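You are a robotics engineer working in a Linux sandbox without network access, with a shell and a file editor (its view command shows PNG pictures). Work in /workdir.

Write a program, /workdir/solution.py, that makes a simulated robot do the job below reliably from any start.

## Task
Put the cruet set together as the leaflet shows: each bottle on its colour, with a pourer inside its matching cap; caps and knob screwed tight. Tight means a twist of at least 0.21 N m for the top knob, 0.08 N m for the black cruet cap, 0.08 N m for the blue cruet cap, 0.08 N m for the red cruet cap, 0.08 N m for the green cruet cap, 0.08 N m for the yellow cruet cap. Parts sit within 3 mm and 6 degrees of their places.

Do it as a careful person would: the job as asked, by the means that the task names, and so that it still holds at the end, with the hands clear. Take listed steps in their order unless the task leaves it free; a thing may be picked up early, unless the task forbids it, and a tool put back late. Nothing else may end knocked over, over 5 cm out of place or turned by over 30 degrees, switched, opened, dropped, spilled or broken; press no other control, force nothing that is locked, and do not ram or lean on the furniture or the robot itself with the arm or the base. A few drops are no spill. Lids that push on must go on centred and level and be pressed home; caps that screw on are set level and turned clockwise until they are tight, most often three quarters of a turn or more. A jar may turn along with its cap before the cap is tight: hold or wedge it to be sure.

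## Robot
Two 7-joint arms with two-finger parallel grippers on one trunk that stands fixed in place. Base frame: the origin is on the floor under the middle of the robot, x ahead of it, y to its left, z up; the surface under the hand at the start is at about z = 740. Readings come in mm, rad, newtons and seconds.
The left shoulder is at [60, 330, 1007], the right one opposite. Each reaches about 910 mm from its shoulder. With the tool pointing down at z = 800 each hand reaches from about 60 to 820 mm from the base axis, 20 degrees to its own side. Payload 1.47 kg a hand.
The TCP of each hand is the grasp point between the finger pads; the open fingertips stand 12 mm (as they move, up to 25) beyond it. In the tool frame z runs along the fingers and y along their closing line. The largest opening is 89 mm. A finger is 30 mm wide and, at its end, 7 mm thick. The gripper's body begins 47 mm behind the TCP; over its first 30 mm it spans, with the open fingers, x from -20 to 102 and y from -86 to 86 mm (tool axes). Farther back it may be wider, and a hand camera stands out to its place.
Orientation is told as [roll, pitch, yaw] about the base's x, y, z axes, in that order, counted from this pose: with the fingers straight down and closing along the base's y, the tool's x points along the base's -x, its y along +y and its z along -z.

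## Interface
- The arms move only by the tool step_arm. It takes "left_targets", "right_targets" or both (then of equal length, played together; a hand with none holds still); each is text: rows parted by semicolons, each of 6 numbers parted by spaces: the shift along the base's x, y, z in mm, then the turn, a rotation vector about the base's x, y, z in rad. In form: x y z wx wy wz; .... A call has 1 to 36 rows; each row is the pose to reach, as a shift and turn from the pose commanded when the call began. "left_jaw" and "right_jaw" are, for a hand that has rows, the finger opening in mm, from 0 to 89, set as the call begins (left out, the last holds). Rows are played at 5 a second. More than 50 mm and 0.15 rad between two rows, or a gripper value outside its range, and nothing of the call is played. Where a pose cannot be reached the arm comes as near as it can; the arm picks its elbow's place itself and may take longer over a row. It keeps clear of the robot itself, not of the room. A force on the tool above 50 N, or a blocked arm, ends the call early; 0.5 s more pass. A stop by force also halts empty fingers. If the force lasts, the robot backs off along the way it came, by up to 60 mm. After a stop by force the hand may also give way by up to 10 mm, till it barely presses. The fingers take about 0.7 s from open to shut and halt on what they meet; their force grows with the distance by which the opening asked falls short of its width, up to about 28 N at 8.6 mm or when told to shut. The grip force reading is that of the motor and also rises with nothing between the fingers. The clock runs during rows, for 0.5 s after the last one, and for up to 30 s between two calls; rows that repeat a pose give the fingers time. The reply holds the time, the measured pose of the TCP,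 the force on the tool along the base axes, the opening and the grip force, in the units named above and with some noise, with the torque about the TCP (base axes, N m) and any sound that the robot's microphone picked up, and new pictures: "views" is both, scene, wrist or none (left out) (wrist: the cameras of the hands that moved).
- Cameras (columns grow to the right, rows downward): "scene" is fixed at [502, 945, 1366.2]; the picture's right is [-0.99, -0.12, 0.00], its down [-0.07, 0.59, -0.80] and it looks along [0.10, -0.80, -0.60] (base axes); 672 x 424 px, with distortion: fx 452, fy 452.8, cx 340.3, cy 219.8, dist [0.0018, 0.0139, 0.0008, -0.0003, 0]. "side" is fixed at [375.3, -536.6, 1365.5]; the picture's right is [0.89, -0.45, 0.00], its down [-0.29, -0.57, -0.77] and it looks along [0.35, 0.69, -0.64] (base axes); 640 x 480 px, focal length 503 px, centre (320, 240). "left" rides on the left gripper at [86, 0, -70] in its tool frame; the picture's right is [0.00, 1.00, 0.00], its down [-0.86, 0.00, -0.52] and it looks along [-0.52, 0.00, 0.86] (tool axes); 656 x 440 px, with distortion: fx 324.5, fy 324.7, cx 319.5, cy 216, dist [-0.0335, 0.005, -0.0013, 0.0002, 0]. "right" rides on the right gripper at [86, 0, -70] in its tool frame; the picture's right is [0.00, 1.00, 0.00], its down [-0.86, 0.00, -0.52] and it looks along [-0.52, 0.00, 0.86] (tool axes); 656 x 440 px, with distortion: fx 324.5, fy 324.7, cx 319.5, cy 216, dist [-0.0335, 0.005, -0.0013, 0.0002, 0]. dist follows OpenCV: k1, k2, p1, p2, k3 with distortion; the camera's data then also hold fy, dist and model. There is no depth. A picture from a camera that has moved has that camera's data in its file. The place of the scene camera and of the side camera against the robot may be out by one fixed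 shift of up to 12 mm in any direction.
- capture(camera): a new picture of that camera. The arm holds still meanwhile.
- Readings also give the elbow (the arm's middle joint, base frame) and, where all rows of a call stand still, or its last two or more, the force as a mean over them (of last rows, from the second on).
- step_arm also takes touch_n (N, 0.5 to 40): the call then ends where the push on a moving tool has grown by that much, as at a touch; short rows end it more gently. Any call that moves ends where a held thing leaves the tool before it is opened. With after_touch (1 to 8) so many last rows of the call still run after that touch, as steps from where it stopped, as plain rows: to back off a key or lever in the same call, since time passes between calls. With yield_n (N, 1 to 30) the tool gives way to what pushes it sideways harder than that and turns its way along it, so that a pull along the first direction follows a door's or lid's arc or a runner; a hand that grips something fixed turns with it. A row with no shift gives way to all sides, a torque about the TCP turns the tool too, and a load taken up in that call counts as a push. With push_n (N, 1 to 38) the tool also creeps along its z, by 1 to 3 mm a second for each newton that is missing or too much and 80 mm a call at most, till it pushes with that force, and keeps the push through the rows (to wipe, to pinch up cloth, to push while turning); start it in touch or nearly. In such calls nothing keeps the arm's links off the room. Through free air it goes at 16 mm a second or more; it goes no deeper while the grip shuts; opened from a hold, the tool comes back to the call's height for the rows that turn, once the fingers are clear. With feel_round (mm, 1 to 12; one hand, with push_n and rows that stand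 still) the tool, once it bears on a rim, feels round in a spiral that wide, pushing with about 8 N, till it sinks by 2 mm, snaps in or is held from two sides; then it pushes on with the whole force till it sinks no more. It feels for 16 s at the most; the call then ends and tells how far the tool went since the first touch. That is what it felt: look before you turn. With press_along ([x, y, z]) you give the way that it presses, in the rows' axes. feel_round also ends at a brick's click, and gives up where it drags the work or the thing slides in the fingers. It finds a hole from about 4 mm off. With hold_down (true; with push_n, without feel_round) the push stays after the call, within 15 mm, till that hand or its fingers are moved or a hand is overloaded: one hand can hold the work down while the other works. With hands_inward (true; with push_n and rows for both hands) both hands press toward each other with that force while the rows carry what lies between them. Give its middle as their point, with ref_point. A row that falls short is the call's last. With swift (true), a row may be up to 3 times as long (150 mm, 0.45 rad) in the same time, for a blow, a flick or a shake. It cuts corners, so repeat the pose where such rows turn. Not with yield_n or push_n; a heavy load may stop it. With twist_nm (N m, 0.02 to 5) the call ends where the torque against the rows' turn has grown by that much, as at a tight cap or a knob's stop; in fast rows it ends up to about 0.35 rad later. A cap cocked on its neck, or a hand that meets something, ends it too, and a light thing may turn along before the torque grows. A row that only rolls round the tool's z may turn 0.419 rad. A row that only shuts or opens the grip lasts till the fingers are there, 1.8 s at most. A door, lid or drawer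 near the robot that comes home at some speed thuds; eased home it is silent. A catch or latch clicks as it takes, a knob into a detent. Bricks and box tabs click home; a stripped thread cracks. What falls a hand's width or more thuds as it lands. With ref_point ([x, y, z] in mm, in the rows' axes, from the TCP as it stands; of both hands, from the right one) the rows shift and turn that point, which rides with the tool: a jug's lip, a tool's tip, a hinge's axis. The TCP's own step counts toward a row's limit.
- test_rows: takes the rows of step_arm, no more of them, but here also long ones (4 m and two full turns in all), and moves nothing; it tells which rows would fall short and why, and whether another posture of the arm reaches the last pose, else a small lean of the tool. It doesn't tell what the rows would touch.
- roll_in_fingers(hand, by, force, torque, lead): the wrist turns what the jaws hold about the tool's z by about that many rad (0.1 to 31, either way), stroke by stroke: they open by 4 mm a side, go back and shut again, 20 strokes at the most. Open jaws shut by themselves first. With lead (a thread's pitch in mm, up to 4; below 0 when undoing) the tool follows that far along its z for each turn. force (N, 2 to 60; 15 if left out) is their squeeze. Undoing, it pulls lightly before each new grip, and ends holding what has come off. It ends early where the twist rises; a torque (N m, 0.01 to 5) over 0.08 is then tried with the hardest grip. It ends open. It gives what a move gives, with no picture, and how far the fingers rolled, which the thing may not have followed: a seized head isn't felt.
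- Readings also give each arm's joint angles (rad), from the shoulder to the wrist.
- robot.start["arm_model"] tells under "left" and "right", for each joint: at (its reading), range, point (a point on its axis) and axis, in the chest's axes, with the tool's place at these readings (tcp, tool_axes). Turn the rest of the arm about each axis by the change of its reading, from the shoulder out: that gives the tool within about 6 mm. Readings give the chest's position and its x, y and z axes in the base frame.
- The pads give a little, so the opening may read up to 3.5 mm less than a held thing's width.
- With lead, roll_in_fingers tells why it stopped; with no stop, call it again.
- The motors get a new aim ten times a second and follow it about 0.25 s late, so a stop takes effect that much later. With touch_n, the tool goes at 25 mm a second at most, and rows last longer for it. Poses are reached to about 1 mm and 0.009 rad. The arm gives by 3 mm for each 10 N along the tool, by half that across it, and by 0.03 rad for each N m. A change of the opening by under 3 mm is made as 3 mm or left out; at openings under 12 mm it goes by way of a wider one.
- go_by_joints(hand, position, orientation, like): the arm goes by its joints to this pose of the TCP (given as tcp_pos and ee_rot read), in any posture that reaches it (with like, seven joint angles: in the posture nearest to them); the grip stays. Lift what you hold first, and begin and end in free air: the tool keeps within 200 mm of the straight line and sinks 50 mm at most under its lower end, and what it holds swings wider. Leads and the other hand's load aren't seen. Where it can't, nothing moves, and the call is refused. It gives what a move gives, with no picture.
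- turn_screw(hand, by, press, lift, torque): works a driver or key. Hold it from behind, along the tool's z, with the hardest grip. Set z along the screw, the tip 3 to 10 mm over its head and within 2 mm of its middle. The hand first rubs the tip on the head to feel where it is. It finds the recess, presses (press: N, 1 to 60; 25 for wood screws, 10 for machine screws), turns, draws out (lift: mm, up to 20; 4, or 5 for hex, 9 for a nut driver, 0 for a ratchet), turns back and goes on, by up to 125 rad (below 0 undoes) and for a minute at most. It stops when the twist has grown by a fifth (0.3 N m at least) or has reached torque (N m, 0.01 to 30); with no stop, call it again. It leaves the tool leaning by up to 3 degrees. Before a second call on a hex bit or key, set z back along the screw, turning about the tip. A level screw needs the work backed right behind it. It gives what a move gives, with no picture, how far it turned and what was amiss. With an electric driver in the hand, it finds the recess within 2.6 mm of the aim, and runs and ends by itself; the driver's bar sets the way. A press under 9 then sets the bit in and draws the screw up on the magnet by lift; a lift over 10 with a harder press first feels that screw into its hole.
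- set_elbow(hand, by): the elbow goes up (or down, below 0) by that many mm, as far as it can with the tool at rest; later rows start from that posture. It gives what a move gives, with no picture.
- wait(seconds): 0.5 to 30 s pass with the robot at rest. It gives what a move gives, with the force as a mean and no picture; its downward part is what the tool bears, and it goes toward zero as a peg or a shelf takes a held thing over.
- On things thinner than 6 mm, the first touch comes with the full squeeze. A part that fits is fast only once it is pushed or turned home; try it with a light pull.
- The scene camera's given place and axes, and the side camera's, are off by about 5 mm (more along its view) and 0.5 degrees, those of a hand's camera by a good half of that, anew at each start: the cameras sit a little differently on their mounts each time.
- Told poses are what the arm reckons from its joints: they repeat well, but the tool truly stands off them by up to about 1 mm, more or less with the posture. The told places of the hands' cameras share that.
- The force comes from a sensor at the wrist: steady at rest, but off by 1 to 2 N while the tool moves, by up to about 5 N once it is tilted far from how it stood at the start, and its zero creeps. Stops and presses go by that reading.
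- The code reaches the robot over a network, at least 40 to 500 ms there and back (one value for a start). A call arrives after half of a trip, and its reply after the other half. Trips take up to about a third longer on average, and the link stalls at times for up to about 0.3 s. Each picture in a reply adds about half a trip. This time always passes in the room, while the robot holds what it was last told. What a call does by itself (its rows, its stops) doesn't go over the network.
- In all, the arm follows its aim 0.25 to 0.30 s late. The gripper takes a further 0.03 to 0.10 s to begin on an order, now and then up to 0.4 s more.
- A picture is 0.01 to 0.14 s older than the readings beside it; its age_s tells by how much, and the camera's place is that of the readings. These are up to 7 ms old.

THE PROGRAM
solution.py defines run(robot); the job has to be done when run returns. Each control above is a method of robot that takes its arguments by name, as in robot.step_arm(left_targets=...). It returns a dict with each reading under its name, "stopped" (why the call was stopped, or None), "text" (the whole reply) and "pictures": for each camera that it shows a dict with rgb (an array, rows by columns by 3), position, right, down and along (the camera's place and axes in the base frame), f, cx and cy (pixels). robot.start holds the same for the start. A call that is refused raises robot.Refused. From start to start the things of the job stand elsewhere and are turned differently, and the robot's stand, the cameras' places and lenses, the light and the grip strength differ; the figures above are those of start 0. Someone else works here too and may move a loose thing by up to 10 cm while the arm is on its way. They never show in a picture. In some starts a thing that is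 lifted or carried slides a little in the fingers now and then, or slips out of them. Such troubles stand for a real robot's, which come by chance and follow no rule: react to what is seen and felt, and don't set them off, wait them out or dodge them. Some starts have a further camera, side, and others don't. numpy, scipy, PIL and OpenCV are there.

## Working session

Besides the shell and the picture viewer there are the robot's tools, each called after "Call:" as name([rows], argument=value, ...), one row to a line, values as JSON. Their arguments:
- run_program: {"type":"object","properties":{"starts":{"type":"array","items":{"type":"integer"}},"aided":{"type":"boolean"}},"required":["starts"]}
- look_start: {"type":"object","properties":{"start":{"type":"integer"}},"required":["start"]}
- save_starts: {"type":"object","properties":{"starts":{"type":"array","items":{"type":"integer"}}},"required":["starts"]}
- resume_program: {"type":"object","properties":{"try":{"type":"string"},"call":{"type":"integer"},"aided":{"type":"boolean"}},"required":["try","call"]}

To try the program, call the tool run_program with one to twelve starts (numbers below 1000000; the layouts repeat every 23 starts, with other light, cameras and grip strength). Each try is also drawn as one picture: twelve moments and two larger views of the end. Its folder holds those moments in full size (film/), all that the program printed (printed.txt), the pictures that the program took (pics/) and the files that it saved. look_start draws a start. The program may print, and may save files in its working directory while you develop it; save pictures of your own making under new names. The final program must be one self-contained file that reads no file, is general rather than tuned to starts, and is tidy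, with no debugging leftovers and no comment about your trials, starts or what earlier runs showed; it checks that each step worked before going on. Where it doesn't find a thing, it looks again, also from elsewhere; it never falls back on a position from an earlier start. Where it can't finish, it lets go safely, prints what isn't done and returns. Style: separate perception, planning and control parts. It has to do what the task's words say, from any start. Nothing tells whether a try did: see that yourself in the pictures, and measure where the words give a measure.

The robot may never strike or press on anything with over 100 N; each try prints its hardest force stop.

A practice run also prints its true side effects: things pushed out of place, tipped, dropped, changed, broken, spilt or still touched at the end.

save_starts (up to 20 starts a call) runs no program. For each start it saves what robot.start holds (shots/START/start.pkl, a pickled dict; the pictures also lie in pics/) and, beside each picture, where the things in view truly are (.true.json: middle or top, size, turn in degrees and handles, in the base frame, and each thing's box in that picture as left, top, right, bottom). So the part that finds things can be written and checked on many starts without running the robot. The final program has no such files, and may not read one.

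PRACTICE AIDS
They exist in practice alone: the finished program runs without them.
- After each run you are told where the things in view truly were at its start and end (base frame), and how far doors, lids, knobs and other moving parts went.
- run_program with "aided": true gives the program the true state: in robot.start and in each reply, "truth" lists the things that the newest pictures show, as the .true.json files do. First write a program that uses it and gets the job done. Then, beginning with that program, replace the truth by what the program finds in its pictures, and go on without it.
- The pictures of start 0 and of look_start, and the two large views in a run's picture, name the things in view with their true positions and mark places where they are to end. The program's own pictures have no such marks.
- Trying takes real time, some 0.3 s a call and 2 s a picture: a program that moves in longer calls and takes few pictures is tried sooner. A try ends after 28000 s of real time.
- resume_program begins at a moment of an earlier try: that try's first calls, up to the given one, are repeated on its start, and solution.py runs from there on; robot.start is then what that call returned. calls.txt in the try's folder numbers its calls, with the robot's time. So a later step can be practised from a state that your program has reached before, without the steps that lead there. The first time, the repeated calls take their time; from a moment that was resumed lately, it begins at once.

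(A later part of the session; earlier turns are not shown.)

```bash
cd /workdir && cat src/20_views.py src/25_mount.py
```

```text
# --------------------------------------------------------------------------------------------
# Perception: pictures, and fitting shapes to their edges
# --------------------------------------------------------------------------------------------

def sample(image, pixels):
    """The image's values at these pixels, zero outside it."""
    flat = pixels.reshape(-1, 2).astype(np.float32)
    rows = np.pad(flat, ((0, -len(flat) % 1024), (0, 0))).reshape(-1, 1024, 2)
    values = cv2.remap(image, rows, None, cv2.INTER_LINEAR) if len(flat) else np.zeros((0, 0) + image.shape[2:])
    return values.reshape((-1,) + image.shape[2:])[:len(flat)].reshape(pixels.shape[:-1] + image.shape[2:])


def grown(mask, pixels):
    return cv2.dilate(mask, cv2.getStructuringElement(cv2.MORPH_ELLIPSE, (2 * pixels + 1,) * 2))


def ramp(values, zero, one):
    return np.clip((values - zero) / (one - zero), 0, 1)


def gradients(image):
    """The colour gradient's square, times the cosine and sine of twice its angle, and alone."""
    tone = np.log(image + 0.15)
    grey = tone.mean(2, keepdims=True)
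    tone = grey + 1.5 * cv2.GaussianBlur(tone - grey, (0, 0), 0.8)
    gx, gy = (cv2.Sobel(tone, -1, *order, scale=0.125) for order in ((1, 0), (0, 1)))
    xx, yy, xy = (a @ np.full(3, 1 / 3, np.float32) for a in (gx * gx, gy * gy, gx * gy))
    return xx - yy, 2 * xy, xx + yy


def grain_of(image, noise):
    """Edge direction at each pixel as cosine and sine of twice its angle, fading where it is flat."""
    cosine, sine, square = gradients(image)
    return np.dstack([cosine, sine]) / (square + 0.015 ** 2 + 4 * noise)[..., None]


# Hue and its tolerance in degrees, and the saturations between which each paint lies.
PAINTS = {"red": (0, 16, 0.38, 2), "yellow": (51, 11, 0.45, 2), "green": (128, 38, 0.25, 2), "blue": (224, 18, 0.48, 2),
          "wood": (30, 12, 0.22, 0.82), "mat": (210, 35, 0.13, 0.5)}


def paint(colours, name):
    """How much each colour looks like a paint, from 0 to 1; the table's colour is (1, 1, 1)."""
    hue, saturation, value = cv2.cvtColor(colours.reshape(1, -1, 3), cv2.COLOR_RGB2HSV).reshape(colours.shape).T
    if name == "black":
        like = ramp(value, 0.6, 0.42) * ramp(saturation * value, 0.1, 0.06) * (value > 0)
    else:
        middle, tolerance, least, most = PAINTS[name]
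        like = (ramp(abs(wrap(hue - middle, 360)), tolerance + 3, tolerance - 3)
                * ramp(saturation, least - 0.05, least + 0.05) * ramp(saturation, most + 0.05, most - 0.05))
    return like.T


def screened(points, eye, parts):
    """Whether any of the parts lies between each point and an eye."""
    hidden = np.zeros(points.shape[:-1], bool)
    for part in parts:
        hidden |= part.shape.hides(part.to_own(points), part.to_own(eye), 1.0)
    return hidden


class Camera:
    """What has been learnt about a hand camera: how it sits on its mount and how it renders the table."""

    def __init__(self):
        self.shift, self.turn = np.zeros(3), np.zeros(3)  # tool axes; the turn is about the fingertips
        self.tint = np.full(3, 128.0)


class View:
    """A picture of a hand camera, with the pose of the tool that carried it."""
    PIVOT = np.array([10.0, 0.0, 15.0])

    def __init__(self, picture, tcp, tool_axes, opening, camera):
        self.picture, self.tcp, self.tool_axes, self.opening, self.camera = picture, tcp, tool_axes, opening, camera
        self.focal = np.array([picture["f"], picture.get("fy", picture["f"])])
        self.centre = np.array([picture["cx"], picture["cy"]])
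        self.distortion = np.array(picture.get("dist", np.zeros(5)), float)
        self.image = cv2.GaussianBlur((picture["rgb"] / camera.tint).astype(np.float32), (0, 0), 0.8)
        self.align()

    def align(self):
        """Sets the camera's pose from the told one and the mount's correction, and masks the fingers."""
        pivot = self.tcp + self.tool_axes @ self.PIVOT
        rotation = turned(self.tool_axes @ self.camera.turn)
        self.eye = pivot + rotation @ (self.picture["position"] - pivot) + self.tool_axes @ self.camera.shift
        self.axes = rotation @ np.array([self.picture[key] for key in ("right", "down", "along")]).T
        hidden = np.zeros(self.image.shape[:2], np.uint8)
        for box in finger_boxes(self.opening):
            if box[5] > -30:
                corners = np.array(list(product(*box.reshape(3, 2))))
                pixels = self.project(self.tcp + corners @ self.tool_axes.T)
                cv2.fillConvexPoly(hidden, cv2.convexHull(pixels.astype(np.int32)), 1)
        hidden[:1], hidden[-20:], hidden[:, :1], hidden[:, -1:] = 1, 1, 1, 1
        self.clear = 1 - grown(hidden, 4).astype(np.float32)

    def project(self, points):
        local = (points - self.eye) @ self.axes
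        depth = np.maximum(local[..., 2], 1.0)
        x, y = np.clip(local[..., 0] / depth, -2, 2), np.clip(local[..., 1] / depth, -2, 2)
        k1, k2, p1, p2, k3 = self.distortion
        rr = x * x + y * y
        radial = 1 + rr * (k1 + rr * (k2 + rr * k3))
        bent = [x * radial + 2 * p1 * x * y + p2 * (rr + 2 * x * x), y * radial + p1 * (rr + 2 * y * y) + 2 * p2 * x * y]
        return np.stack(bent, -1) * self.focal + self.centre

    def sees(self, points, screens=()):
        """Whether points lie in the picture, behind neither the fingers nor any of these parts."""
        return (sample(self.clear, self.project(points)) > 0.9) & ~screened(points, self.eye, screens)

    def colours(self, points):
        return sample(self.image, self.project(points))

    def normals(self, points, tangents):
        """Pixels of edge points, the edges' unit normals in the picture, and how little they are foreshortened."""
        pixels = self.project(points)
        along = self.project(points + 0.5 * tangents) - pixels
        length = norm(along, axis=-1, keepdims=True) + 1e-9
        full = 0.5 * self.focal[0] / np.maximum((points - self.eye) @ self.axes[:, 2], 1)
        return pixels, along[..., ::-1] * [1, -1] / length, np.minimum(length[..., 0] / full, 1)

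    @cached_property
    def grain(self):
        return grain_of(self.image, self.noise) * self.clear[..., None]

    @cached_property
    def noise(self):
        return np.median(gradients(self.image[:240])[2][::3, ::3])

    def covered(self, parts, margin=0):
        """The pixels that these parts cover."""
        mask = np.zeros(self.clear.shape, np.uint8)
        for part in parts:
            for hull in part.shape.hulls:
                cv2.fillConvexPoly(mask, cv2.convexHull(np.rint(self.project(part.to_base(hull))).astype(np.int32)), 1)
        return grown(mask, margin)

    def without(self, parts, mats=()):
        """This view less what these parts cover and less the mats' edges."""
        rest = copy(self)
        rest.clear = self.clear * (1 - self.covered(parts, 3))
        cover = self.covered(mats)
        rest.grain = self.grain * (rest.clear * (1 - grown(cover, 3) * grown(1 - cover, 3)))[..., None]
        return rest

    def agreement(self, pixels, normals):
        """From 1, where the picture has an edge with this normal, to -1 where its edge runs across."""
        grain = sample(self.grain, pixels)
        nx, ny = normals[..., 0], normals[..., 1]
        return grain[..., 0] * (nx * nx - ny * ny) + grain[..., 1] * 2 * nx * ny

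    def edge_offsets(self, points, tangents, span):
        """For edge points: pixels to the picture's nearest edge, its weight, and pixels per mm of shift."""
        pixels, normals, fullness = self.normals(points, tangents)
        steps = np.arange(-span - 1, span + 1.1, 0.5)
        line = pixels[:, None] + steps[:, None] * normals[:, None]
        aside = normals[:, None, ::-1] * [1, -1]
        profile = sum(sample(self.image, line + k * aside) for k in (-1.2, 0, 1.2)) / 3
        slope = norm(profile[:, 2:] - profile[:, :-2], axis=2) / (profile.mean((1, 2))[:, None] + 0.15)
        before, here, after, steps = slope[:, :-2], slope[:, 1:-1], slope[:, 2:], steps[2:-2]
        merit = np.sqrt(here) * (here >= before) * (here > after) * np.exp(-(steps / span) ** 2)
        pick = np.arange(len(points)), merit.argmax(1)
        fine = 0.25 * (after - before)[pick] / np.maximum((2 * here - before - after)[pick], 1e-6)
        weight = (merit[pick] > 0) * fullness * here[pick] ** 2 / (here[pick] ** 2 + 0.06 ** 2)
        rate = np.stack([((self.project(points + e) - pixels) * normals).sum(1) for e in 0.1 * np.eye(3)], 1) / 0.1
        return steps[pick[1]] + np.clip(fine, -0.5, 0.5), weight, rate


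def screens_for(view, place, reach, parts):
    """Those of the parts that may hide something within reach of a place."""
    ray = view.eye - place
    near = []
    for part in parts:
        centre = part.along(part.shape.height / 2)
        share = np.clip((centre - place) @ ray / (ray @ ray), 0, 1)
        if norm(place + share * ray - centre) < reach + np.hypot(part.shape.radius, part.shape.height / 2):
            near.append(part)
    return near


def visible_edges(part, view, others=()):
    points, tangents, shows = part.shape.outline(part.to_own(view.eye)[None])
    points, tangents = part.to_base(points[0][shows[0]]), tangents[shows[0]] @ part.axes.T
    seen = view.sees(points, screens_for(view, part.middle, part.shape.radius + part.shape.height / 2, others))
    return points[seen], tangents[seen]


def edge_score(part, views, others=()):
    """How well the pictures bear out the part's edges, from about 0 to 1."""
    total = weight = 0.0
    for view in views:
        pixels, normals, fullness = view.normals(*visible_edges(part, view, others))
        total += fullness @ view.agreement(pixels, normals)
        weight += fullness.sum()
    return total / (weight + 10)


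def robust_solve(rates, offsets, weights, slack, so_far, scale):
    """The step that explains edge offsets, ignoring strays; slack is how far each unknown may go in all."""
    slack = np.maximum(slack, 1e-7)
    step = np.zeros(len(slack))
    for _ in range(4):
        w = 0.5 * weights / (1 + ((offsets - rates @ step) / scale) ** 2) ** 2
        step = np.linalg.solve((rates.T * w) @ rates + np.diag(slack ** -2.0),
                               rates.T @ (w * offsets) - so_far / slack ** 2)
    return step


def refine(part, views, slack, others=(), spans=(4, 3, 2, 2), axes=np.eye(3)):
    """Moves a part onto its edges; slack is its freedom to shift along and turn about each of the axes."""
    so_far = np.zeros(6)
    for span in spans:
        rows = []
        for view in views:
            points, tangents = visible_edges(part, view, others)
            if len(points):
                offsets, weights, rate = view.edge_offsets(points, tangents, span)
                rows.append(np.column_stack([offsets, weights, rate @ axes, np.cross(points - part.middle, rate) @ axes]))
        if not rows:
            break
        rows = np.vstack(rows)
        step = robust_solve(rows[:, 2:], rows[:, 0], rows[:, 1], np.array(slack, float), so_far, 0.7 * span)
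        so_far += step
        part = part.moved(axes @ step[:3], axes @ step[3:])
    return replace(part, score=edge_score(part, views, others))


def search(guesses, views, reach, pitch, others=()):
    """Slides each of several poses of one shape over a level grid; returns each at its best place."""
    shape = guesses[0].shape
    line = np.arange(-reach, reach + 1e-6, pitch)
    shifts = np.array([(x, y) for x in line for y in line if np.hypot(x, y) <= reach + pitch / 2], np.float32)
    origins, axes = np.array([g.origin for g in guesses]), np.array([g.axes for g in guesses])
    total, weight = np.zeros((len(guesses), len(shifts))), np.zeros(len(guesses))
    for view in views:
        points, tangents, shows = shape.outline(np.einsum("hi,hij->hj", view.eye - origins, axes))
        which, index = np.nonzero(shows)
        points = origins[which] + np.einsum("nij,nj->ni", axes[which], points[shows])
        tangents = np.einsum("nij,nj->ni", axes[which], tangents[index])
        seen = ~screened(points, view.eye, screens_for(view, guesses[0].middle, shape.radius + shape.height / 2, others))
        which, points, tangents = which[seen], points[seen], tangents[seen]
        pixels, normals, fullness = (a.astype(np.float32) for a in view.normals(points, tangents))
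        rate = np.stack([view.project(points + e) - pixels for e in np.eye(3)[:2]], 1).astype(np.float32)
        votes = view.agreement(pixels[:, None] + shifts @ rate, normals[:, None])
        share = (which == np.arange(len(guesses))[:, None]) * fullness
        total += share @ votes
        weight += share.sum(1)
    scores = total / (weight[:, None] + 10)
    return [replace(g.moved((*shifts[s.argmax()], 0)), score=s.max()) for g, s in zip(guesses, scores)]


# --------------------------------------------------------------------------------------------
# Perception: how a camera sits on its mount
# --------------------------------------------------------------------------------------------

# Edges of one finger as the camera sees them: from, to and a direction out of the finger (tool axes, y from the pad).
SHUT_FINGER = [((15, 6.1, 7), (15, 6.1, 21), (0, 1, 0)), ((15, 2, 22.8), (15, 5, 22.8), (0, 0, 1)),
               ((15, 11.8, -15), (15, 11.8, 3), (0, 1, 0)), ((15, 7.5, 4.4), (15, 10.5, 4.4), (0, 0, 1))]
OPEN_FINGER = [((15, 7.4, -4), (15, 7.4, 9), (0, 1, 0)), ((15, 2.5, 10.7), (15, 6.5, 10.7), (0, 0, 1)),
               ((-12, 0, 10.7), (10, 0, 10.7), (0, 0, 1)), ((-14.5, 0, -12), (-14.5, 0, 8), (-1, 0, 0))]


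def finger_edges(view):
    """Points on the fingers' outline, its tangents and outward directions."""
    edges = np.array(SHUT_FINGER if view.opening < 40 else OPEN_FINGER, float)
    edges[:, :2, 1] += view.opening / 2
    edges = np.vstack([edges, edges * [1, -1, 1]]) @ view.tool_axes.T
    start, end, outward = np.repeat(edges, 8, 0).transpose(1, 0, 2)
    share = np.tile(np.linspace(0, 1, 8), len(edges))[:, None]
    return view.tcp + start + share * (end - start), (end - start) / norm(end - start, axis=1)[:, None], outward


def find_fingers(camera, views):
    """Shifts the camera to where the dark fingers stand out best against what lies behind them."""
    shifts = np.array(list(product(np.arange(-13.0, 14), repeat=3)))
    contrast = 0
    for view in views:
        points, _, outward = (a[1::3] for a in finger_edges(view))
        tone = np.log(view.image.mean(2) + 0.2)
        inner, outer = (sample(tone, view.project(points + side * outward - (shifts @ view.tool_axes.T)[:, None]))
                        for side in (-1.2, 1.2))
        contrast += (outer - inner).sum(1)
    camera.shift = camera.shift + shifts[contrast.argmax()]


def calibrate(finger_views, views=(), things=(), others=()):
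    """Corrects the cameras' mounts till the fingers fit and all views agree on the things; returns these."""
    cameras, things = list(dict.fromkeys(view.camera for view in finger_views)), list(things)
    slack = np.array([(4, 4, 4, 0.006, 0.006, 0.006)] * len(cameras) + [(3, 3, 0, 0, 0, 0.05)] * len(things))
    sightings = [(view, None) for view in finger_views] + list(product(views, range(len(things))))
    for span in (5, 4, 3, 2, 2):
        rows = []
        for view, i in sightings:
            view.align()
            points, tangents = finger_edges(view)[:2] if i is None else visible_edges(things[i], view, others)
            offsets, weights, rate = view.edge_offsets(points, tangents, span)
            lever = points - view.tcp - view.tool_axes @ view.PIVOT
            rates = np.zeros((len(points), *slack.shape))
            rates[:, cameras.index(view.camera)] = -np.hstack([rate @ view.tool_axes, np.cross(lever, rate) @ view.tool_axes])
            if i is not None:
                rates[:, len(cameras) + i] = np.hstack([rate, np.cross(points - things[i].middle, rate)])
            rows.append(np.column_stack([offsets, weights * (1 if i is None else 0.2), rates.reshape(-1, slack.size)]))
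        rows = np.vstack(rows)
        so_far = np.array([(*camera.shift, *camera.turn) for camera in cameras] + [np.zeros(6)] * len(things))
        steps = robust_solve(rows[:, 2:], rows[:, 0], rows[:, 1], slack.ravel(), so_far.ravel(), 0.7 * span).reshape(-1, 2, 3)
        for camera, (shift, turn) in zip(cameras, steps):
            camera.shift, camera.turn = camera.shift + shift, camera.turn + turn
        things = [thing.moved(*step) for thing, step in zip(things, steps[len(cameras):])]
    for view in [*finger_views, *views]:
        view.align()
    return things


def table_tint(view):
    """How the camera renders the bare strip of table in front of the robot."""
    strip = np.array(list(product(range(330, 420, 5), range(-200, 500, 5), [TABLE])))
    return np.percentile(view.colours(strip[view.sees(strip)]), 65, axis=0) * view.camera.tint
```

```bash
cd /workdir && cat src/30_finding.py src/35_close.py
```

```text
# --------------------------------------------------------------------------------------------
# Perception: finding things anywhere on the table
# --------------------------------------------------------------------------------------------

SLIDE = (4, 4, 0, 0, 0, 0)  # freedoms for refine()
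SLIDE_AND_TURN = (4, 4, 0, 0, 0, 0.1)
LOOSE = (4, 4, 0.5, 0.02, 0.02, 0.2)


class Chart:
    """A level grid on which several views are laid over each other."""

    def __init__(self, views, pitch, area=((320, 900), (-400, 760))):
        self.views, self.pitch = views, pitch
        self.grid = np.dstack(np.meshgrid(*(np.arange(a, b, pitch) for a, b in area), indexing="ij"))

    def blend(self, z, layer):
        """The mean, over the views, of layer(view, its picture laid flat at this height)."""
        points = np.insert(self.grid, 2, z, axis=2)
        total, count = 0, 0.3
        for view in self.views:
            pixels = view.project(points).astype(np.float32)
            seen = cv2.remap(view.clear, pixels, None, cv2.INTER_LINEAR)[..., None]
            flat = cv2.remap(view.image, pixels, None, cv2.INTER_LINEAR, borderMode=cv2.BORDER_REPLICATE)
            total, count = total + seen * np.atleast_3d(layer(view, flat)), count + seen
        return np.squeeze(total / count)

    def painted(self, z, name):
        return self.blend(z, lambda view, flat: paint(flat, name))

    def polar(self, reach):
        line = self.pitch * np.arange(-int(reach / self.pitch) - 2, int(reach / self.pitch) + 3)
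        return np.hypot(line[:, None], line), np.arctan2(line[:, None], line)

    def mean_round(self, values, inner, outer):
        """The mean of the values over a ring round each cell."""
        off, _ = self.polar(outer)
        ring = (off >= inner) & (off <= outer)
        return cv2.filter2D(values, -1, ring / ring.sum(), borderType=cv2.BORDER_CONSTANT)

    def circles(self, z, *radii):
        """How well each cell fits as the middle of level circles at this height."""
        grain = self.blend(z, lambda view, flat: grain_of(flat, view.noise))
        off, angle = self.polar(max(radii))
        ring = sum(ramp(abs(off - radius), self.pitch, 0) for radius in radii)
        return sum(cv2.filter2D(grain[..., i], -1, wave(2 * angle) * ring / ring.sum(), borderType=cv2.BORDER_CONSTANT)
                   for i, wave in enumerate((np.cos, np.sin)))

    def peaks(self, values, least, count, spacing=14):
        """The places of the highest local maxima."""
        found = (values > least) & (values >= ndimage.maximum_filter(values, 2 * int(spacing / self.pitch) + 1))
        return self.grid[found][np.argsort(-values[found])[:count]]


def best(parts, count=1):
    return sorted(parts, key=lambda part: -part.score)[:count]


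def find_mats(views):
    """The two mats, left one first."""
    chart = Chart(views, 4.0)
    like = chart.painted(MAT, "mat") - 0.4
    mats = []
    for shape in (RIGHT_MAT, LEFT_MAT):
        side = chart.grid[..., 1] > mats[0].origin[1] + 250 if mats else abs(chart.grid[..., 1] + 50) < 210
        fit = cv2.blur(like, tuple(np.rint(2 * shape.half[1::-1] / chart.pitch).astype(int)), borderType=cv2.BORDER_CONSTANT)
        for place in chart.peaks(fit * side, 0.05, 1):
            guesses = [Part(shape, at_height(place, TABLE), tilted(h, 0)) for h in np.arange(-12, 12.1, 1.0) * DEG]
            mats.append(refine(best(search(guesses, views, 20, 2))[0], views, SLIDE_AND_TURN))
    return mats[::-1]


def fittings_of(mats):
    return [Part(shape, mat.to_base(np.array([x, y, mat.shape.height])))
            for mat in mats for shape, x, y in FITTINGS[mat.shape]]


def find_leaflet(views, mats):
    """The leaflet leans behind the gap between the mats."""
    foot = np.mean([mat.origin for mat in mats], 0) + [178, 25, 5]
    guesses = []
    for heading, aside in product(np.arange(-5, 5.1, 0.5) * DEG, (-60, -20, 20, 60)):
        axes = tilted(heading, -LEAFLET.lean)
        guesses.append(Part(LEAFLET, foot + [0, aside, 0] + axes @ [LEAFLET.half[0], 0, -LEAFLET.height], axes))
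    return refine(best(search(guesses, views, 30, 2))[0], views, SLIDE_AND_TURN)


def supports(place, reach, mats):
    """The heights on which something within reach of a place may rest."""
    inside = max((-(abs(mat.to_own(at_height(place, 0)))[:2] - mat.shape.half[:2]).max() for mat in mats), default=-np.inf)
    return [MAT] * int(inside > -reach) + [TABLE] * int(inside < reach)


def paint_share(points, name, views, others=()):
    """The share of these points that shows in a paint."""
    colours = [view.colours(points[view.sees(points, others)]) for view in views]
    return paint(np.vstack([*colours, np.zeros((2, 3))]).astype(np.float32), name).mean()


def slot_colour_fit(stand, views):
    """How well the colours round the stand's slots agree with its heading."""
    ring = 25 * level(headings(360, 12)) + 22 * UP
    return np.mean([paint_share(stand.to_base(slot + ring), colour, views) for slot, colour in zip(SLOTS, COLOURS)])


def find_stand(views, shape=STAND):
    """The stand, bare or as the shape that it has with parts on it."""
    chart = Chart(views, 1.5)
    wood = chart.painted(TABLE + 15, "wood")
    disc = chart.mean_round(wood, 0, 92) - chart.mean_round(wood, 98, 115)
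    places = chart.peaks(np.maximum(disc, 0) * chart.circles(TABLE + 14.3, 92), 0.01, 3)
    found = [best(search([Part(shape, at_height(place, TABLE), tilted(h, 0)) for h in headings(72, 2)], views, 4, 1))[0]
             for place in places]
    for stand in best(found):
        stand = refine(stand, views, SLIDE_AND_TURN)
        turns = [stand.moved(turn=UP * k * SLOT_ANGLE) for k in range(5)]
        return refine(max(turns, key=lambda s: slot_colour_fit(s, views) + edge_score(s, views)), views, SLIDE_AND_TURN)
    return None


def band_share(bottle, colour, views, others=()):
    """The share of a bottle's band that shows in a colour."""
    outward = level(headings(360, 15)) @ bottle.axes.T
    colours = [np.zeros((3, 3))]
    for view in views:
        ray = view.eye - bottle.middle
        facing = outward[outward @ ray > 21 + 0.25 * norm(ray)]
        points = np.vstack([bottle.along(z) + 21 * facing for z in (49, 57, 64)])
        colours.append(view.colours(points[view.sees(points, screens_for(view, bottle.middle, 25, others))]))
    return paint(np.vstack(colours).astype(np.float32), colour).mean()


def paint_fit(part, name, views):
    """The shares of a part's silhouette and of its surroundings that show in a paint."""
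    sums = np.zeros((2, 2))
    for view in views:
        inside = view.covered([part])
        for i, region in enumerate((inside, grown(inside, 7) - grown(inside, 2))):
            colours = view.image[region * view.clear > 0]
            sums[i] += (paint(colours, name).sum(), len(colours)) if len(colours) else (0, 0)
    return sums[:, 0] / (sums[:, 1] + 100)


def mouth_fit(cap, views):
    """Above zero if the cap's open end shows dark inside its rim and its closed end does not."""
    outward = level(headings(360, 15)) @ cap.axes.T
    total, weight = 0.0, 0.2
    for view, (end, sign) in product(views, ((cap.origin, 1), (cap.top, -1))):
        facing = sign * cap.axis @ (end - view.eye) / norm(end - view.eye) - 0.15
        if facing > 0 and view.sees(end + 13 * outward).mean() > 0.7:
            inside, rim = (np.median(view.colours(end + radius * outward).mean(1)) + 0.03 for radius in (8, 13.5))
            total, weight = total + facing * sign * np.clip(np.log(rim / inside) - 0.12, -0.15, 0.15), weight + facing
    return total / weight


def paint_of(shape, colour):
    return colour or {KNOB: "black", SHORT_SLEEVE: "wood", LONG_SLEEVE: "wood"}.get(shape)


def likeness(part, views, others=()):
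    """How well edges and paint together bear out a part."""
    fit = 1.0
    if part.shape is BOTTLE:
        fit = min(1.0, 2 * band_share(part, part.colour, views, others))
    elif part.shape is POURER:
        fit = 1 - paint_fit(part, "mat", views)[0]
    elif paint_of(*part.kind):
        fill, spill = paint_fit(part, paint_of(*part.kind), views)
        fit = (fill - spill) * (0.9 + 1.5 * mouth_fit(part, views) if part.shape is CAP else 1)
    in_sight = ramp(max((view.sees(part.skin()).mean() for view in views), default=0), 0.3, 0.75)
    return edge_score(part, views, others) * np.sqrt(max(fit, 0)) * in_sight * (0.85 if part.tilt > 150 * DEG else 1)


def fits_near(kind, place, reach, views, others, mats, pitch=1.5):
    """The best few poses of a part that rests near a place."""
    shape, colour = kind
    views = [view for view in views if view.sees(at_height(place, MAT + 10) + 20 * level(headings(360, 90))).any()]
    found = []
    for tilt, support in product(shape.rests, supports(place, reach + 8, mats)):
        turns = headings(360, pitch * min(13.3, 333 / shape.height)) if np.sin(tilt) > 0.1 else [0.0]
        found += best(search([resting(shape, place, support, h, tilt, colour) for h in turns], views, reach, pitch, others), 2)
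    return [refine(part, views, LOOSE, others, (3, 2, 2)) for part in best(found, 4)]


def speckle(view, flat):
    """How far each cell stands out from the usual colour round it, as steel does."""
    colours = np.clip(160 * cv2.blur(flat, (2, 2)), 0, 255).astype(np.uint8)
    excess = (colours - cv2.medianBlur(colours, 25).astype(np.float32)) / 160
    grey, blue = excess.mean(2), cv2.blur(excess[..., 2] - excess[..., 0], (3, 3))
    return np.minimum(np.maximum(grey, -0.4 * grey) + np.maximum(blue, 0), 0.25) * (1 - paint(flat, "mat"))


def work_area(mats):
    """The part of the table that is searched for parts."""
    left, right = (mat.origin for mat in mats)
    return (max(300, right[0] - 340), right[0] + 290), (right[1] - 305, left[1] + 330)


def overlap(a, b):
    depth = -min(a.shape.distance(a.to_own(b.skin())).min(), b.shape.distance(b.to_own(a.middle)))
    return depth > 4 or norm(a.middle - b.middle) < 12


class Finder:
    """Finds loose parts in a set of views, the big ones first; known is what else stands there."""

    def __init__(self, views, known, mats, area):
        self.views, self.known, self.mats, self.area = views, list(known), mats, area
        self.rest = views

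    def find(self, wanted):
        """wanted lists the kinds of the parts, each as often as it occurs."""
        wanted, found = list(wanted), []
        for stage, shapes, least in ((self.guards, {GUARD}, 0.3), (self.upright_bottles, {BOTTLE}, 0.35),
                                     (self.painted_parts, {BOTTLE, CAP, KNOB, SHORT_SLEEVE, LONG_SLEEVE}, 0.28),
                                     (self.pourers, {POURER}, 0.15)):
            kinds = [kind for kind in dict.fromkeys(wanted) if kind[0] in shapes]
            if not kinds:
                continue
            self.rest = [view.without(self.known, self.mats) for view in self.views]
            judges = (self.views, self.known) if shapes == {BOTTLE} else (self.rest, ())
            candidates = [replace(part, score=likeness(part, *judges)) for part in stage(kinds)]
            for part in best(candidates, None):
                if part.score > least and part.kind in wanted and not any(overlap(part, other) for other in self.known):
                    wanted.remove(part.kind)
                    found.append(part)
                    self.known.append(part)
        return found

    def guards(self, kinds):
        chart, found = Chart(self.rest, 1.5, self.area), []
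        rings = np.maximum(chart.circles(MAT + 3, 23.5, 26.5), chart.circles(TABLE + 4, 23.5, 26.5))
        for place in chart.peaks(chart.mean_round(np.maximum(rings, 0) ** 3, 55, 61), 0, 3):
            guesses = [resting(GUARD, place, z, h) for z in supports(place, 60, self.mats) for h in headings(72, 2)]
            found += best(search(guesses, self.rest, 6, 1.5))
        return [refine(guard, self.rest, (4, 4, 3, 0.05, 0.05, 0.1), (), (5, 4, 3, 2, 2)) for guard in best(found)]

    def upright_bottles(self, kinds):
        chart = Chart(self.views, 1.5, self.area)
        found = [refine(resting(BOTTLE, place, support), self.views, LOOSE, self.known, (3, 2, 2)) for support in (TABLE, MAT)
                 for place in chart.peaks(chart.circles(support + BOTTLE.height, 7.8, 11), 0.15, 8)]
        return [replace(bottle, colour=colour) for bottle in found for _, colour in kinds]

    def painted_parts(self, kinds):
        chart, found = Chart(self.rest, 2.0, self.area), []
        for name in dict.fromkeys(paint_of(*kind) for kind in kinds):
            height, size = (4, 10) if name == "wood" else (11, 16)
            blobs = chart.painted(MAT + height, name)
            places = chart.peaks(chart.mean_round(blobs, 0, size) - chart.mean_round(blobs, 36, 42), 0.2, 4)
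            for place, kind in product(places, [kind for kind in kinds if paint_of(*kind) == name]):
                found += fits_near(kind, place, 22 if kind[0] is LONG_SLEEVE else 12, self.views, self.known, self.mats)
        return found

    def pourers(self, kinds):
        chart = Chart(self.rest, 1.5, self.area)
        specks = np.maximum(chart.blend(MAT + 3, speckle), chart.blend(MAT + 13, speckle))
        places = chart.peaks(chart.mean_round(specks, 0, 11) - chart.mean_round(specks, 22, 28), 0.005, 20)
        return [part for place in places for part in fits_near(kinds[0], place, 12, self.views, self.known, self.mats)]


# --------------------------------------------------------------------------------------------
# Perception: close looks, and what is known of the table
# --------------------------------------------------------------------------------------------

def find_again(part, views, others, mats):
    """A loose part as close views show it near where it is expected, or None."""
    rest = [view.without(others, mats) for view in views]
    judges = (views, others) if part.shape is BOTTLE else (rest, ())
    if part.shape is GUARD:
        found = [refine(track(part, views, others), views, (4, 4, 3, 0.05, 0.05, 0.1), others)]
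    else:
        found = fits_near(part.kind, part.middle, 12, views, others, mats, 1.0)
    found = best(replace(fit, score=likeness(fit, *judges)) for fit in found)
    return upmost(found[0]) if found and found[0].score > (0.15 if part.shape is POURER else 0.28) else None


def track(part, views, others=()):
    """The stand or the guard, if it may have shifted and turned a little."""
    guesses = [part.moved(turn=UP * turn * DEG) for turn in range(-10, 11, 2)]
    return refine(best(search(guesses, views, 12, 1.0, others))[0], views, SLIDE_AND_TURN, others)


def find_guard_turn(guard, view, others):
    """The guard on the rod, however it is turned."""
    guesses = [guard.moved(turn=UP * turn) for turn in headings(72, 1) - SLOT_ANGLE / 2]
    return refine(best(search(guesses, [view], 1, 1.0, others))[0], [view], (0.5, 0.5, 3, 0.02, 0.02, 0.1), others, (3, 2, 2))


def find_in_hand(part, view):
    """A part between the fingers, which may have slid down on the pads."""
    found = search([part.raised(-slide) for slide in np.arange(-1.5, 18, 0.5)], [view], 1, 0.5)
    slid, kept = best(found)[0], best(found[:7])[0]
    return part.raised(slid.origin[2] - part.origin[2]) if slid.score > 1.25 * kept.score + 0.02 else part


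def presence(part, view, others):
    """How well the picture bears out those of a part's edges that the other things don't account for."""
    pixels, normals, fullness = view.normals(*visible_edges(part, view, others))
    for other in others:
        known, known_normals, _ = view.normals(*visible_edges(other, view))
        gap = pixels[:, None] - known
        alike = (norm(gap, axis=2) < 9) & (abs((gap * known_normals).sum(2)) < 4) & (abs(normals @ known_normals.T) > 0.85)
        fullness = fullness * ~alike.any(1)
    return fullness @ view.agreement(pixels, normals) / (fullness.sum() + 10)


class Bench:
    """What is known to be on the table; fitted lists the parts on the stand, in the stand's axes."""

    def __init__(self):
        self.mats, self.leaflet, self.stand, self.fitted, self.loose = [], None, None, [], []
        self.work_spot = None

    def on_stand(self, part):
        return replace(part, origin=self.stand.to_base(part.origin), axes=self.stand.axes @ part.axes)

    def assembly(self):
        return replace(self.stand, shape=stand_with(tuple(self.fitted)))

    def things(self, *but):
        """All that stands up from the table and the mats."""
        things = [self.leaflet, self.stand, *self.loose, *(self.on_stand(part) for part in self.fitted if part not in but)]
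        return [thing for thing in things if thing and thing not in but]

    def relief(self, *but, keep_off=None):
        """The heights of everything, and of a wide zone round a place that is to be kept off."""
        zones = [] if keep_off is None else [Part(KEEP_OUT, at_height(keep_off, TABLE))]
        return Relief([*self.mats, *fittings_of(self.mats), *self.things(*but), *zones])
```

```bash
cd /workdir && cat src/40_planning.py src/45_plan2.py
```

```text
# --------------------------------------------------------------------------------------------
# Planning: reach, clearance and routes
# --------------------------------------------------------------------------------------------

def box_points(boxes, spacing):
    """Points all over the faces of boxes."""
    found = []
    for box in boxes:
        bounds = box.reshape(3, 2)
        grid = np.array(list(product(*(np.linspace(a, b, int(np.ceil((b - a) / spacing)) + 1) for a, b in bounds))))
        found.append(grid[((grid == bounds[:, 0]) | (grid == bounds[:, 1])).any(1)])
    return np.vstack(found)


@lru_cache(maxsize=None)
def hand_points(opening):
    """Points on the fingers, closely spaced, and on the rest of the hand (tool axes)."""
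    boxes = finger_boxes(opening)
    slim = boxes[:, 4] > fingertip(opening) - 50
    return box_points(boxes[slim], 4), box_points([*boxes[~slim], *HAND_BOXES], 14)


class Relief:
    """The height of whatever stands on the table, on a grid of 1 mm."""
    CORNER, SIZE = np.array([200, -450]), np.array([780, 1250])

    def __init__(self, things):
        heights = np.full(self.SIZE, TABLE, np.float32)
        hulls = [thing.to_base(hull) for thing in things for hull in thing.shape.hulls]
        for hull in sorted(hulls, key=lambda points: points[:, 2].max()):
            cells = np.rint(hull[:, :2] - self.CORNER).astype(np.int32)
            cv2.fillConvexPoly(heights, cv2.convexHull(cells[:, ::-1].copy()), float(hull[:, 2].max()))
        self.widened = {0: heights}

    def under(self, points, margin=0):
        """The greatest height within a margin of each point."""
        if margin not in self.widened:
            known = max(m for m in self.widened if m < margin)
            heights = self.widened[known]
            for m in range(known, margin):
                heights = cv2.dilate(heights, cv2.getStructuringElement((cv2.MORPH_CROSS, cv2.MORPH_RECT)[m % 2], (3, 3)))
            self.widened[margin] = heights
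        cells = np.clip(np.rint(points[..., :2] - self.CORNER).astype(int), 0, self.SIZE - 1)
        return self.widened[margin][cells[..., 0], cells[..., 1]]

    def depth(self, points, margin=0):
        """How far the points have to rise to keep that margin from everything."""
        return (self.under(points, margin) - points[:, 2]).max()


CRUISE = TABLE + 205


class Reach:
    """The geometry of one arm. A pose's coordinates are its place, its heading and its lean as a rotation vector."""
    STRETCH, FOLDED = 638, 215  # shoulder to wrist
    UPPER_ARM, FOREARM = 298, 351
    WRIST = box_points(np.array([(-120, 45, -50, 50, -50, 0)], float), 25)

    def __init__(self, side):
        self.side = side
        self.shoulder = np.array([60.0, 330.0 if side == "left" else -330.0, 1007.0])

    def outward(self, place):
        return heading_of(place[:2] - self.shoulder[:2])

    def coordinates(self, pose):
        pointing, outward = pose.axes[:, 2], self.outward(pose.origin)
        lean = np.array([pointing[1], -pointing[0], 0]) / np.sinc(np.arccos(min(1.0, -pointing[2])) / np.pi)
        heading = heading_of(turned(-lean) @ pose.axes[:, 0])
        return np.array([*pose.origin, outward + wrap(heading - outward), *lean[:2]])

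    @staticmethod
    def pose_at(coordinates):
        return Pose(coordinates[:3], turned([*coordinates[4:], 0]) @ hand_axes(coordinates[3]))

    def elbow(self, wrist):
        span = wrist - self.shoulder
        length = norm(span)
        along = min(self.UPPER_ARM, (length ** 2 + self.UPPER_ARM ** 2 - self.FOREARM ** 2) / (2 * length))
        return self.shoulder + along * span / length + np.sqrt(self.UPPER_ARM ** 2 - along ** 2) * unit(across(UP, span))

    def wrist(self, pose):
        """The wrist joint stands off the tool's axis, on the side of the elbow; its x points back to that axis."""
        pointing = pose.axes[:, 2]
        side = -level(self.outward(pose.origin))
        for _ in range(2):
            side = unit(across(self.elbow(pose.origin - 247 * pointing + 76 * side) - pose.origin, pointing))
        return Pose(pose.origin - 247 * pointing + 76 * side, np.column_stack([-side, np.cross(pointing, side), -pointing]))

    def twist(self, pose):
        """The angle of the last joint."""
        return heading_of(pose.axes[:, 0] @ self.wrist(pose).axes)

    def allows(self, pose):
        """Whether a pose is in reach and well away from those in which the tool's axis meets the elbow."""
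        wrist = self.wrist(pose)
        elbow = across(self.elbow(wrist.origin) - pose.origin, pose.axes[:, 2])
        return (abs(self.twist(pose)) < 2.55 and self.FOLDED < norm(wrist.origin - self.shoulder) < self.STRETCH
                and norm(elbow) > 110 + 1.2 * max(0, elbow[2]) * (pose.axes[:, 2] @ level(self.outward(pose.origin)) > 0))

    def bulk(self, pose, opening):
        """Points on the fingers, and on the rest of the hand and the wrist."""
        fingers, rest = (pose.to_base(points) for points in hand_points(round(opening)))
        return fingers, np.vstack([rest, self.wrist(pose).to_base(self.WRIST)])

    def clearance(self, pose, opening, relief):
        """The room that the hand has to all sides if it comes straight down to a pose; -1 if it has none."""
        fingers, rest = self.bulk(pose, opening)
        room = -1
        for margin in (0, 1, 2, 3, 5, 8):
            if relief.depth(fingers, margin) > -1 or relief.depth(rest, margin + 6) > -4:
                break
            room = margin
        return room

    def above(self, pose, load, relief):
        """The pose, raised till the load and the hand, however far it is open, are well clear of everything."""
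        points = [load.at(pose).skin()] if load else []
        points = np.vstack(points + [np.vstack(self.bulk(pose, opening)) for opening in ([load.width] if load else [20, 89])])
        return pose.raised(max(0, relief.depth(points, 14) + 14, MAT + 38 - points[:, 2].min()))

    def headroom(self, pose):
        """How far a pose can be raised."""
        span = self.wrist(pose).origin - self.shoulder
        return np.sqrt(max(0, (self.STRETCH - 8) ** 2 - span[:2] @ span[:2])) - span[2]

    def line(self, start, goal, step, swing=0.13):
        """Poses that lead straight to a goal, each at most a step and a swing from the last."""
        a, b = self.coordinates(start), self.coordinates(goal)
        count = 1 + int(max(norm(b[:3] - a[:3]) / step, norm(b[3:] - a[3:]) / swing))
        while True:
            poses = [self.pose_at(c) for c in np.linspace(a, b, count + 1)]
            if all(norm(p.turn_to(q)) <= swing for p, q in zip(poses, poses[1:])):
                return poses[1:]
            count += 1

    def route(self, start, goal, load, relief):
        """Poses that lead from above a start to above a goal, closely spaced where they descend.

        A load is kept low; an empty hand goes far at full height.
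        """
        way = [start, *self.line(start, goal, 7.5, 0.034)]
        least = np.array([self.above(pose, load, relief).origin[2] for pose in way])
        if not load and apart(start.origin, goal.origin) > 150:
            least = np.maximum(least, [min(CRUISE, pose.origin[2] + self.headroom(pose)) for pose in way])
        index = np.arange(len(way))
        heights = (ndimage.maximum_filter1d(least, 5) - 6 * abs(index - index[:, None])).max(1)
        heights = np.minimum(np.maximum.accumulate(heights), np.maximum.accumulate(heights[::-1])[::-1])
        rows = (index % 4 == 0) | (index == index[-1]) | (np.gradient(heights) < -1.8)
        return [way[i].raised(heights[i] - way[i].origin[2]) for i in index[rows]]


# --------------------------------------------------------------------------------------------
# Planning: grasps, and moves that bring a part upright and within the left hand's reach
# --------------------------------------------------------------------------------------------

LEANS = (-38 * DEG, 58.1 * DEG)  # the camera is on the lower side below zero


@dataclass(eq=False)
class Grasp:
    """A hand's pose on a part; it also stands for the load while the hand holds it."""
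    side: str
    part: Part
    pose: Pose
    width: float
    opening: float
    merit: float = 0.0

    def at(self, pose):
        """The part when the hand has a pose."""
        return self.part.carried(self.pose, pose)

    def pose_for(self, origin, axes):
        """The pose with these tool axes that puts the part's foot at a point."""
        return Pose(origin - self.at(Pose(np.zeros(3), axes)).origin, axes)


def stands(part):
    return part.tilt < 15 * DEG


def grip_pose(part, station, width, axes, depth=8.0, aside=0.0):
    """The pose that has a point of the part's axis so deep between the pads and so far off their middle."""
    return Pose(part.along(station) - axes @ [aside, 0, fingertip(width) - depth], axes)


def grip_options(part, straight):
    """Tool axes, height on the part's axis, width, depth and offset on the pads of all ways to take a part."""
    if straight:
        settle = turned(np.cross(UP, part.axis)) if part.shape is GUARD else np.eye(3)
        return [(settle @ hand_axes(h), *STANDING_GRIP[part.shape], 8, 0) for h in headings(360, 7.5)]
    if abs(part.axis[2]) > 0.9:
        grip = (STANDING_GRIP if stands(part) else LYING_GRIP)[part.shape]
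        leans = (0, 15, 28, 40) if stands(part) else (-35, 0, 15, 30, 45, 55)
        return [(hand_axes(h, lean * DEG), *grip, depth, aside) for h, lean, depth, aside
                in product(headings(360, 15), leans, (8, 4), (0,) if stands(part) else (-9, 0, 9))]
    crosswise = [turned(roll * DEG * part.axis) @ hand_axes(part.heading + flip, lean * DEG)
                 for flip, lean, roll in product((0, np.pi), (-35, -25, -15, 0, 15, 30, 45, 55), (0, -12, 12, -24, 24))
                 if roll == 0 or lean in (-15, 0, 15, 30)]
    options = [(axes, *LYING_GRIP[part.shape], depth, aside) for axes, depth, aside in product(crosswise, (9, 6, 4), (0, -5, 5, -9, 9))]
    if part.shape.height < 75:
        options += [(hand_axes(part.heading + flip, lean * DEG), part.shape.height / 2, part.shape.height, depth, 0)
                    for flip, lean, depth in product((-np.pi / 2, np.pi / 2), (0, 15, 30), (3, 0, -3))]
    return options


def grasps(reach, part, relief, straight=False):
    """The grasps of a part that an arm can come down to, the best first; straight ones are along the part's axis."""
    found = []
    for axes, station, width, depth, aside in grip_options(part, straight):
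        pose = grip_pose(part, station, width, axes, depth, aside)
        shut = pose.to_base(hand_points(round(width + 1.5))[0])
        if relief.depth(shut) > -1 or not (reach.allows(pose) and reach.allows(pose.raised(120))):
            continue
        if width != part.shape.height and part.shape.distance(part.to_own(shut)).min() < 0:
            continue
        rooms = {gap: reach.clearance(pose, width + 2 * gap, relief) for gap in (6, 4, 2.5)}
        gap = max(rooms, key=lambda g: min(g, rooms[g] + 0.5))
        merit = (min(gap, rooms[gap] + 0.5, 3.5) + 0.1 * (gap + rooms[gap]) + 0.3 * depth - 0.1 * abs(aside)
                 - np.arccos(min(1.0, -axes[2, 2])) - 3 * abs(axes[2, 1]) - 0.2 * abs(reach.twist(pose)))
        if rooms[gap] >= 0:
            found.append(Grasp(reach.side, part, pose, width, width + 2 * gap, merit))
    return sorted(found, key=lambda grasp: -grasp.merit)


def free_spots(relief, mats, count=8):
    """Flat free places that suit both arms, the roomiest first."""
    grid = np.array(list(product(np.arange(-260, 0, 15) + mats[1].origin[0], range(-200, 301, 15))))
    heights = relief.under(grid)
    flat = abs(relief.under(grid[:, None] + 30 * level(headings(360, 45))[:, :2]) - heights[:, None]).max(1) < 1
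    room = sum(relief.under(grid, margin) < heights + 11 for margin in (30, 45, 60, 80, 100))
    stretch = sum(np.maximum(abs(norm(grid - Reach(side).shoulder[:2], axis=1) - 500) - 30, 0) for side in ("left", "right"))
    spots = []
    for i in np.argsort(stretch / 40 - room + 0.5 * (heights > TABLE) + abs(grid[:, 0] - mats[1].origin[0] + 225) / 200):
        if flat[i] and room[i] and all(apart(grid[i], spot) > 40 for spot in spots) and len(spots) < count:
            spots.append(at_height(grid[i], heights[i]))
    return spots


def work_left(part):
    """A measure of the handling that a part still needs at a free spot: it is best stood up with its top toward the arm."""
    if stands(part):
        return 4 * part.tilt
    away = abs(wrap(heading_of(-part.axis) - Reach("left").outward(part.origin), np.pi if part.shape in SLEEVES else 2 * np.pi))
    return 10 + 10 * part.tilt + 2 * away


def set_down_leans(grasp):
    """The leans of the hand at which its load can be let go of; one that is nearly upright rights itself."""
    shape, (x, y, z) = grasp.part.shape, grasp.part.axis @ grasp.pose.axes
    if abs(y) > 0.7:
        return [0.0]
    slant = 0.0 if stands(grasp.part) else min(13 * DEG, 0.42 * np.arctan2(shape.tubes[0, 4], shape.middle))
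    tilts = {sign * tilt for tilt in (*shape.rests, slant) for sign in ((1, -1) if tilt < 3 else (1,))}
    leans = {round(wrap(np.arctan2(x, -z) - tilt, np.pi if shape in SLEEVES else 2 * np.pi), 4) for tilt in tilts}
    return [lean for lean in sorted(leans) if LEANS[0] < lean < LEANS[1]]


def set_downs(reach, grasp, spots, relief):
    """Merits and poses of the ways in which a hand can set its load down, the best first."""
    found = []
    for lean, heading in product(set_down_leans(grasp), headings(360, 20)):
        axes = hand_axes(heading, lean)
        hanging = upmost(grasp.at(Pose(np.zeros(3), axes)))
        foot = at_height(hanging.middle, hanging.skin()[:, 2].min())
        fall = max(0, foot[2] + 1.1 - (hand_points(round(grasp.width))[0] @ axes[2]).min())
        for rank, spot in enumerate(spots if fall < (2.5 if stands(hanging) else 12) else []):
            pose = Pose(spot - foot + fall * UP, axes)
            if not reach.allows(pose) or relief.depth(grasp.at(pose).skin(), 8) > 0.5:
                continue
            if reach.clearance(pose, grasp.width + 12, relief) >= 5 and reach.allows(pose.raised(120)):
                awkward = abs(reach.twist(pose)) * (0.2 + abs(lean))
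                found.append((-work_left(upmost(grasp.at(pose))) - 0.3 * fall - 0.3 * rank - awkward, pose))
                break
    return sorted(found, key=lambda option: -option[0])


def transfers(part, relief, spots, at_hand):
    """Grasps, each with a pose to let go at, that bring a part to one of the spots and nearer to standing.

    The best come first, with a preference for the side that is at hand.
    """
    found = []
    for reach in (Reach("left"), Reach("right")):
        tried = Counter()
        for grasp in grasps(reach, part, relief):
            slant = tuple(np.rint(8 * part.axis @ grasp.pose.axes))
            tried[slant] += 1
            if tried[slant] > (2 if stands(part) else 6):
                continue
            for merit, pose in set_downs(reach, grasp, spots, relief)[:3]:
                after = upmost(grasp.at(pose))
                if work_left(after) < work_left(part) - 1 or apart(after.middle, part.middle) > 30:
                    found.append((grasp.merit + merit + 1.5 * (reach.side == at_hand), grasp, pose))
    return [option[1:] for option in sorted(found, key=lambda option: -option[0])]


# --------------------------------------------------------------------------------------------
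# Planning: viewpoints, and the work at the stand
# --------------------------------------------------------------------------------------------

EYE = np.array([86.0, 0.0, -70.0])  # tool axes


def best_pose(options, purpose):
    """The best of several poses, each given after its merit."""
    if not options:
        raise Setback(f"there is no way to {purpose}")
    return max(options, key=lambda option: option[0])[1]


def viewpoints(reach, part, like, others, relief, count):
    """Poses, turned much like a given one, from which a hand's camera sees a part close by and from several sides."""
    outward, size = reach.outward(part.middle), np.hypot(part.shape.radius, part.shape.height / 2)
    screens = [other for other in others if apart(other.middle, part.middle) < other.shape.radius + 150]
    heading, options = reach.coordinates(like)[3], []
    attitudes = [*product([heading, *(outward + np.radians([-90, -45, 0, 45, 90]))], (0, 22)), (outward, 40)]
    for (heading, lean), aside in product(attitudes, (-55, 0, 55)):
        axes = hand_axes(heading, lean * DEG)
        pose = reach.above(Pose(part.middle - axes @ [35 - 0.3 * size, aside, 70 + 0.6 * size], axes), None, relief)
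        ray = pose.to_own(part.middle) - EYE
        if reach.allows(pose) and 3 * DEG < np.arctan2(-ray[0], ray[2]) < 33 * DEG:
            seen = 1 - screened(part.skin(), pose.to_base(EYE), screens).mean()
            options.append((4 * seen - norm(ray) / 100 - 0.3 * norm(like.turn_to(pose)) - (lean / 35) ** 3, unit(axes @ ray), pose))
    chosen = []
    for _ in range(min(count, len(options))):
        chosen.append(max(options, key=lambda o: o[0] - sum(2 * ramp(norm(o[1] - c[1]), 0.65, 0) for c in chosen)))
    return sorted((option[2] for option in chosen), key=lambda pose: -norm(like.turn_to(pose)))


def work_spot(relief, mats):
    """A roomy place for the stand, near the robot and in front of the gap between the mats."""
    gap = np.mean([mat.origin[:2] for mat in mats], 0)
    grid = np.array(list(product(np.arange(max(400, gap[0] - 250), 600, 10), np.arange(60, 350, 10))))
    room = sum(relief.under(grid, margin) < MAT + 9 for margin in (105, 115, 125, 140, 155, 170))
    merit = room - norm((grid - [425, gap[1] + 15]) / [30, 60], axis=1) - 100 * (relief.under(grid, 102) > TABLE)
    return at_height(grid[merit.argmax()], TABLE)


def seating(reach, load, seat, relief):
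    """The pose in which a hand holds its load in its seat with the most room for its fingers."""
    upright = load.pose.axes.T @ load.part.axes
    options = []
    for heading in headings(360, 72 if seat.shape is GUARD else 9):
        pose = load.pose_for(seat.origin, seat.axes @ tilted(heading, 0) @ upright.T)
        if reach.allows(pose):
            room = reach.clearance(pose.raised(WAY_IN[seat.shape][0]), load.width + 8, relief)
            options.append((room - abs(reach.twist(pose)), pose))
    return best_pose(options, f"reach the seat of the {seat.name}")


def pressing(reach, stand, relief):
    """A pose in which shut fingers bear on the stand's rim, between two slots, with the hand well out of the way."""
    options = []
    for slot, swing, lean in product(range(5), range(-45, 46, 15), (60, 52, 45)):
        outward = stand.heading + (slot + 0.5) * SLOT_ANGLE
        heading = wrap(outward + np.pi + swing * DEG)
        axes = hand_axes(heading, lean * DEG)
        pose = Pose(stand.middle + 82 * level(outward) - axes @ [-15, 0, fingertip(0)], axes)
        if 70 * DEG < heading < 120 * DEG:
            options.append((reach.clearance(pose.raised(2), 0, relief) - abs(heading - 95 * DEG) + lean / 20, pose))
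    return best_pose(options, "hold the stand")


def ring_grip(reach, guard, relief):
    """A pose in which the fingers take one of the guard's rings by its sides, with the hand leaning off the rod."""
    options = []
    for slot in SLOTS:
        ring = replace(guard, origin=guard.to_base(slot))
        pose = grip_pose(ring, 2.3, RING_WIDTH, hand_axes(heading_of(ring.origin - guard.origin), -20 * DEG), 6, -6)
        if reach.allows(pose):
            options.append((reach.clearance(pose, RING_WIDTH + 10, relief) - abs(reach.twist(pose)), pose))
    return best_pose(options, "turn the guard")


HOLD_HEADING = 95 * DEG


def holding(bottle):
    """The pose in which the right hand grips a bottle from the side, just above the guard."""
    return grip_pose(bottle, 62, 42, hand_axes(HOLD_HEADING, 87 * DEG), 9)
```

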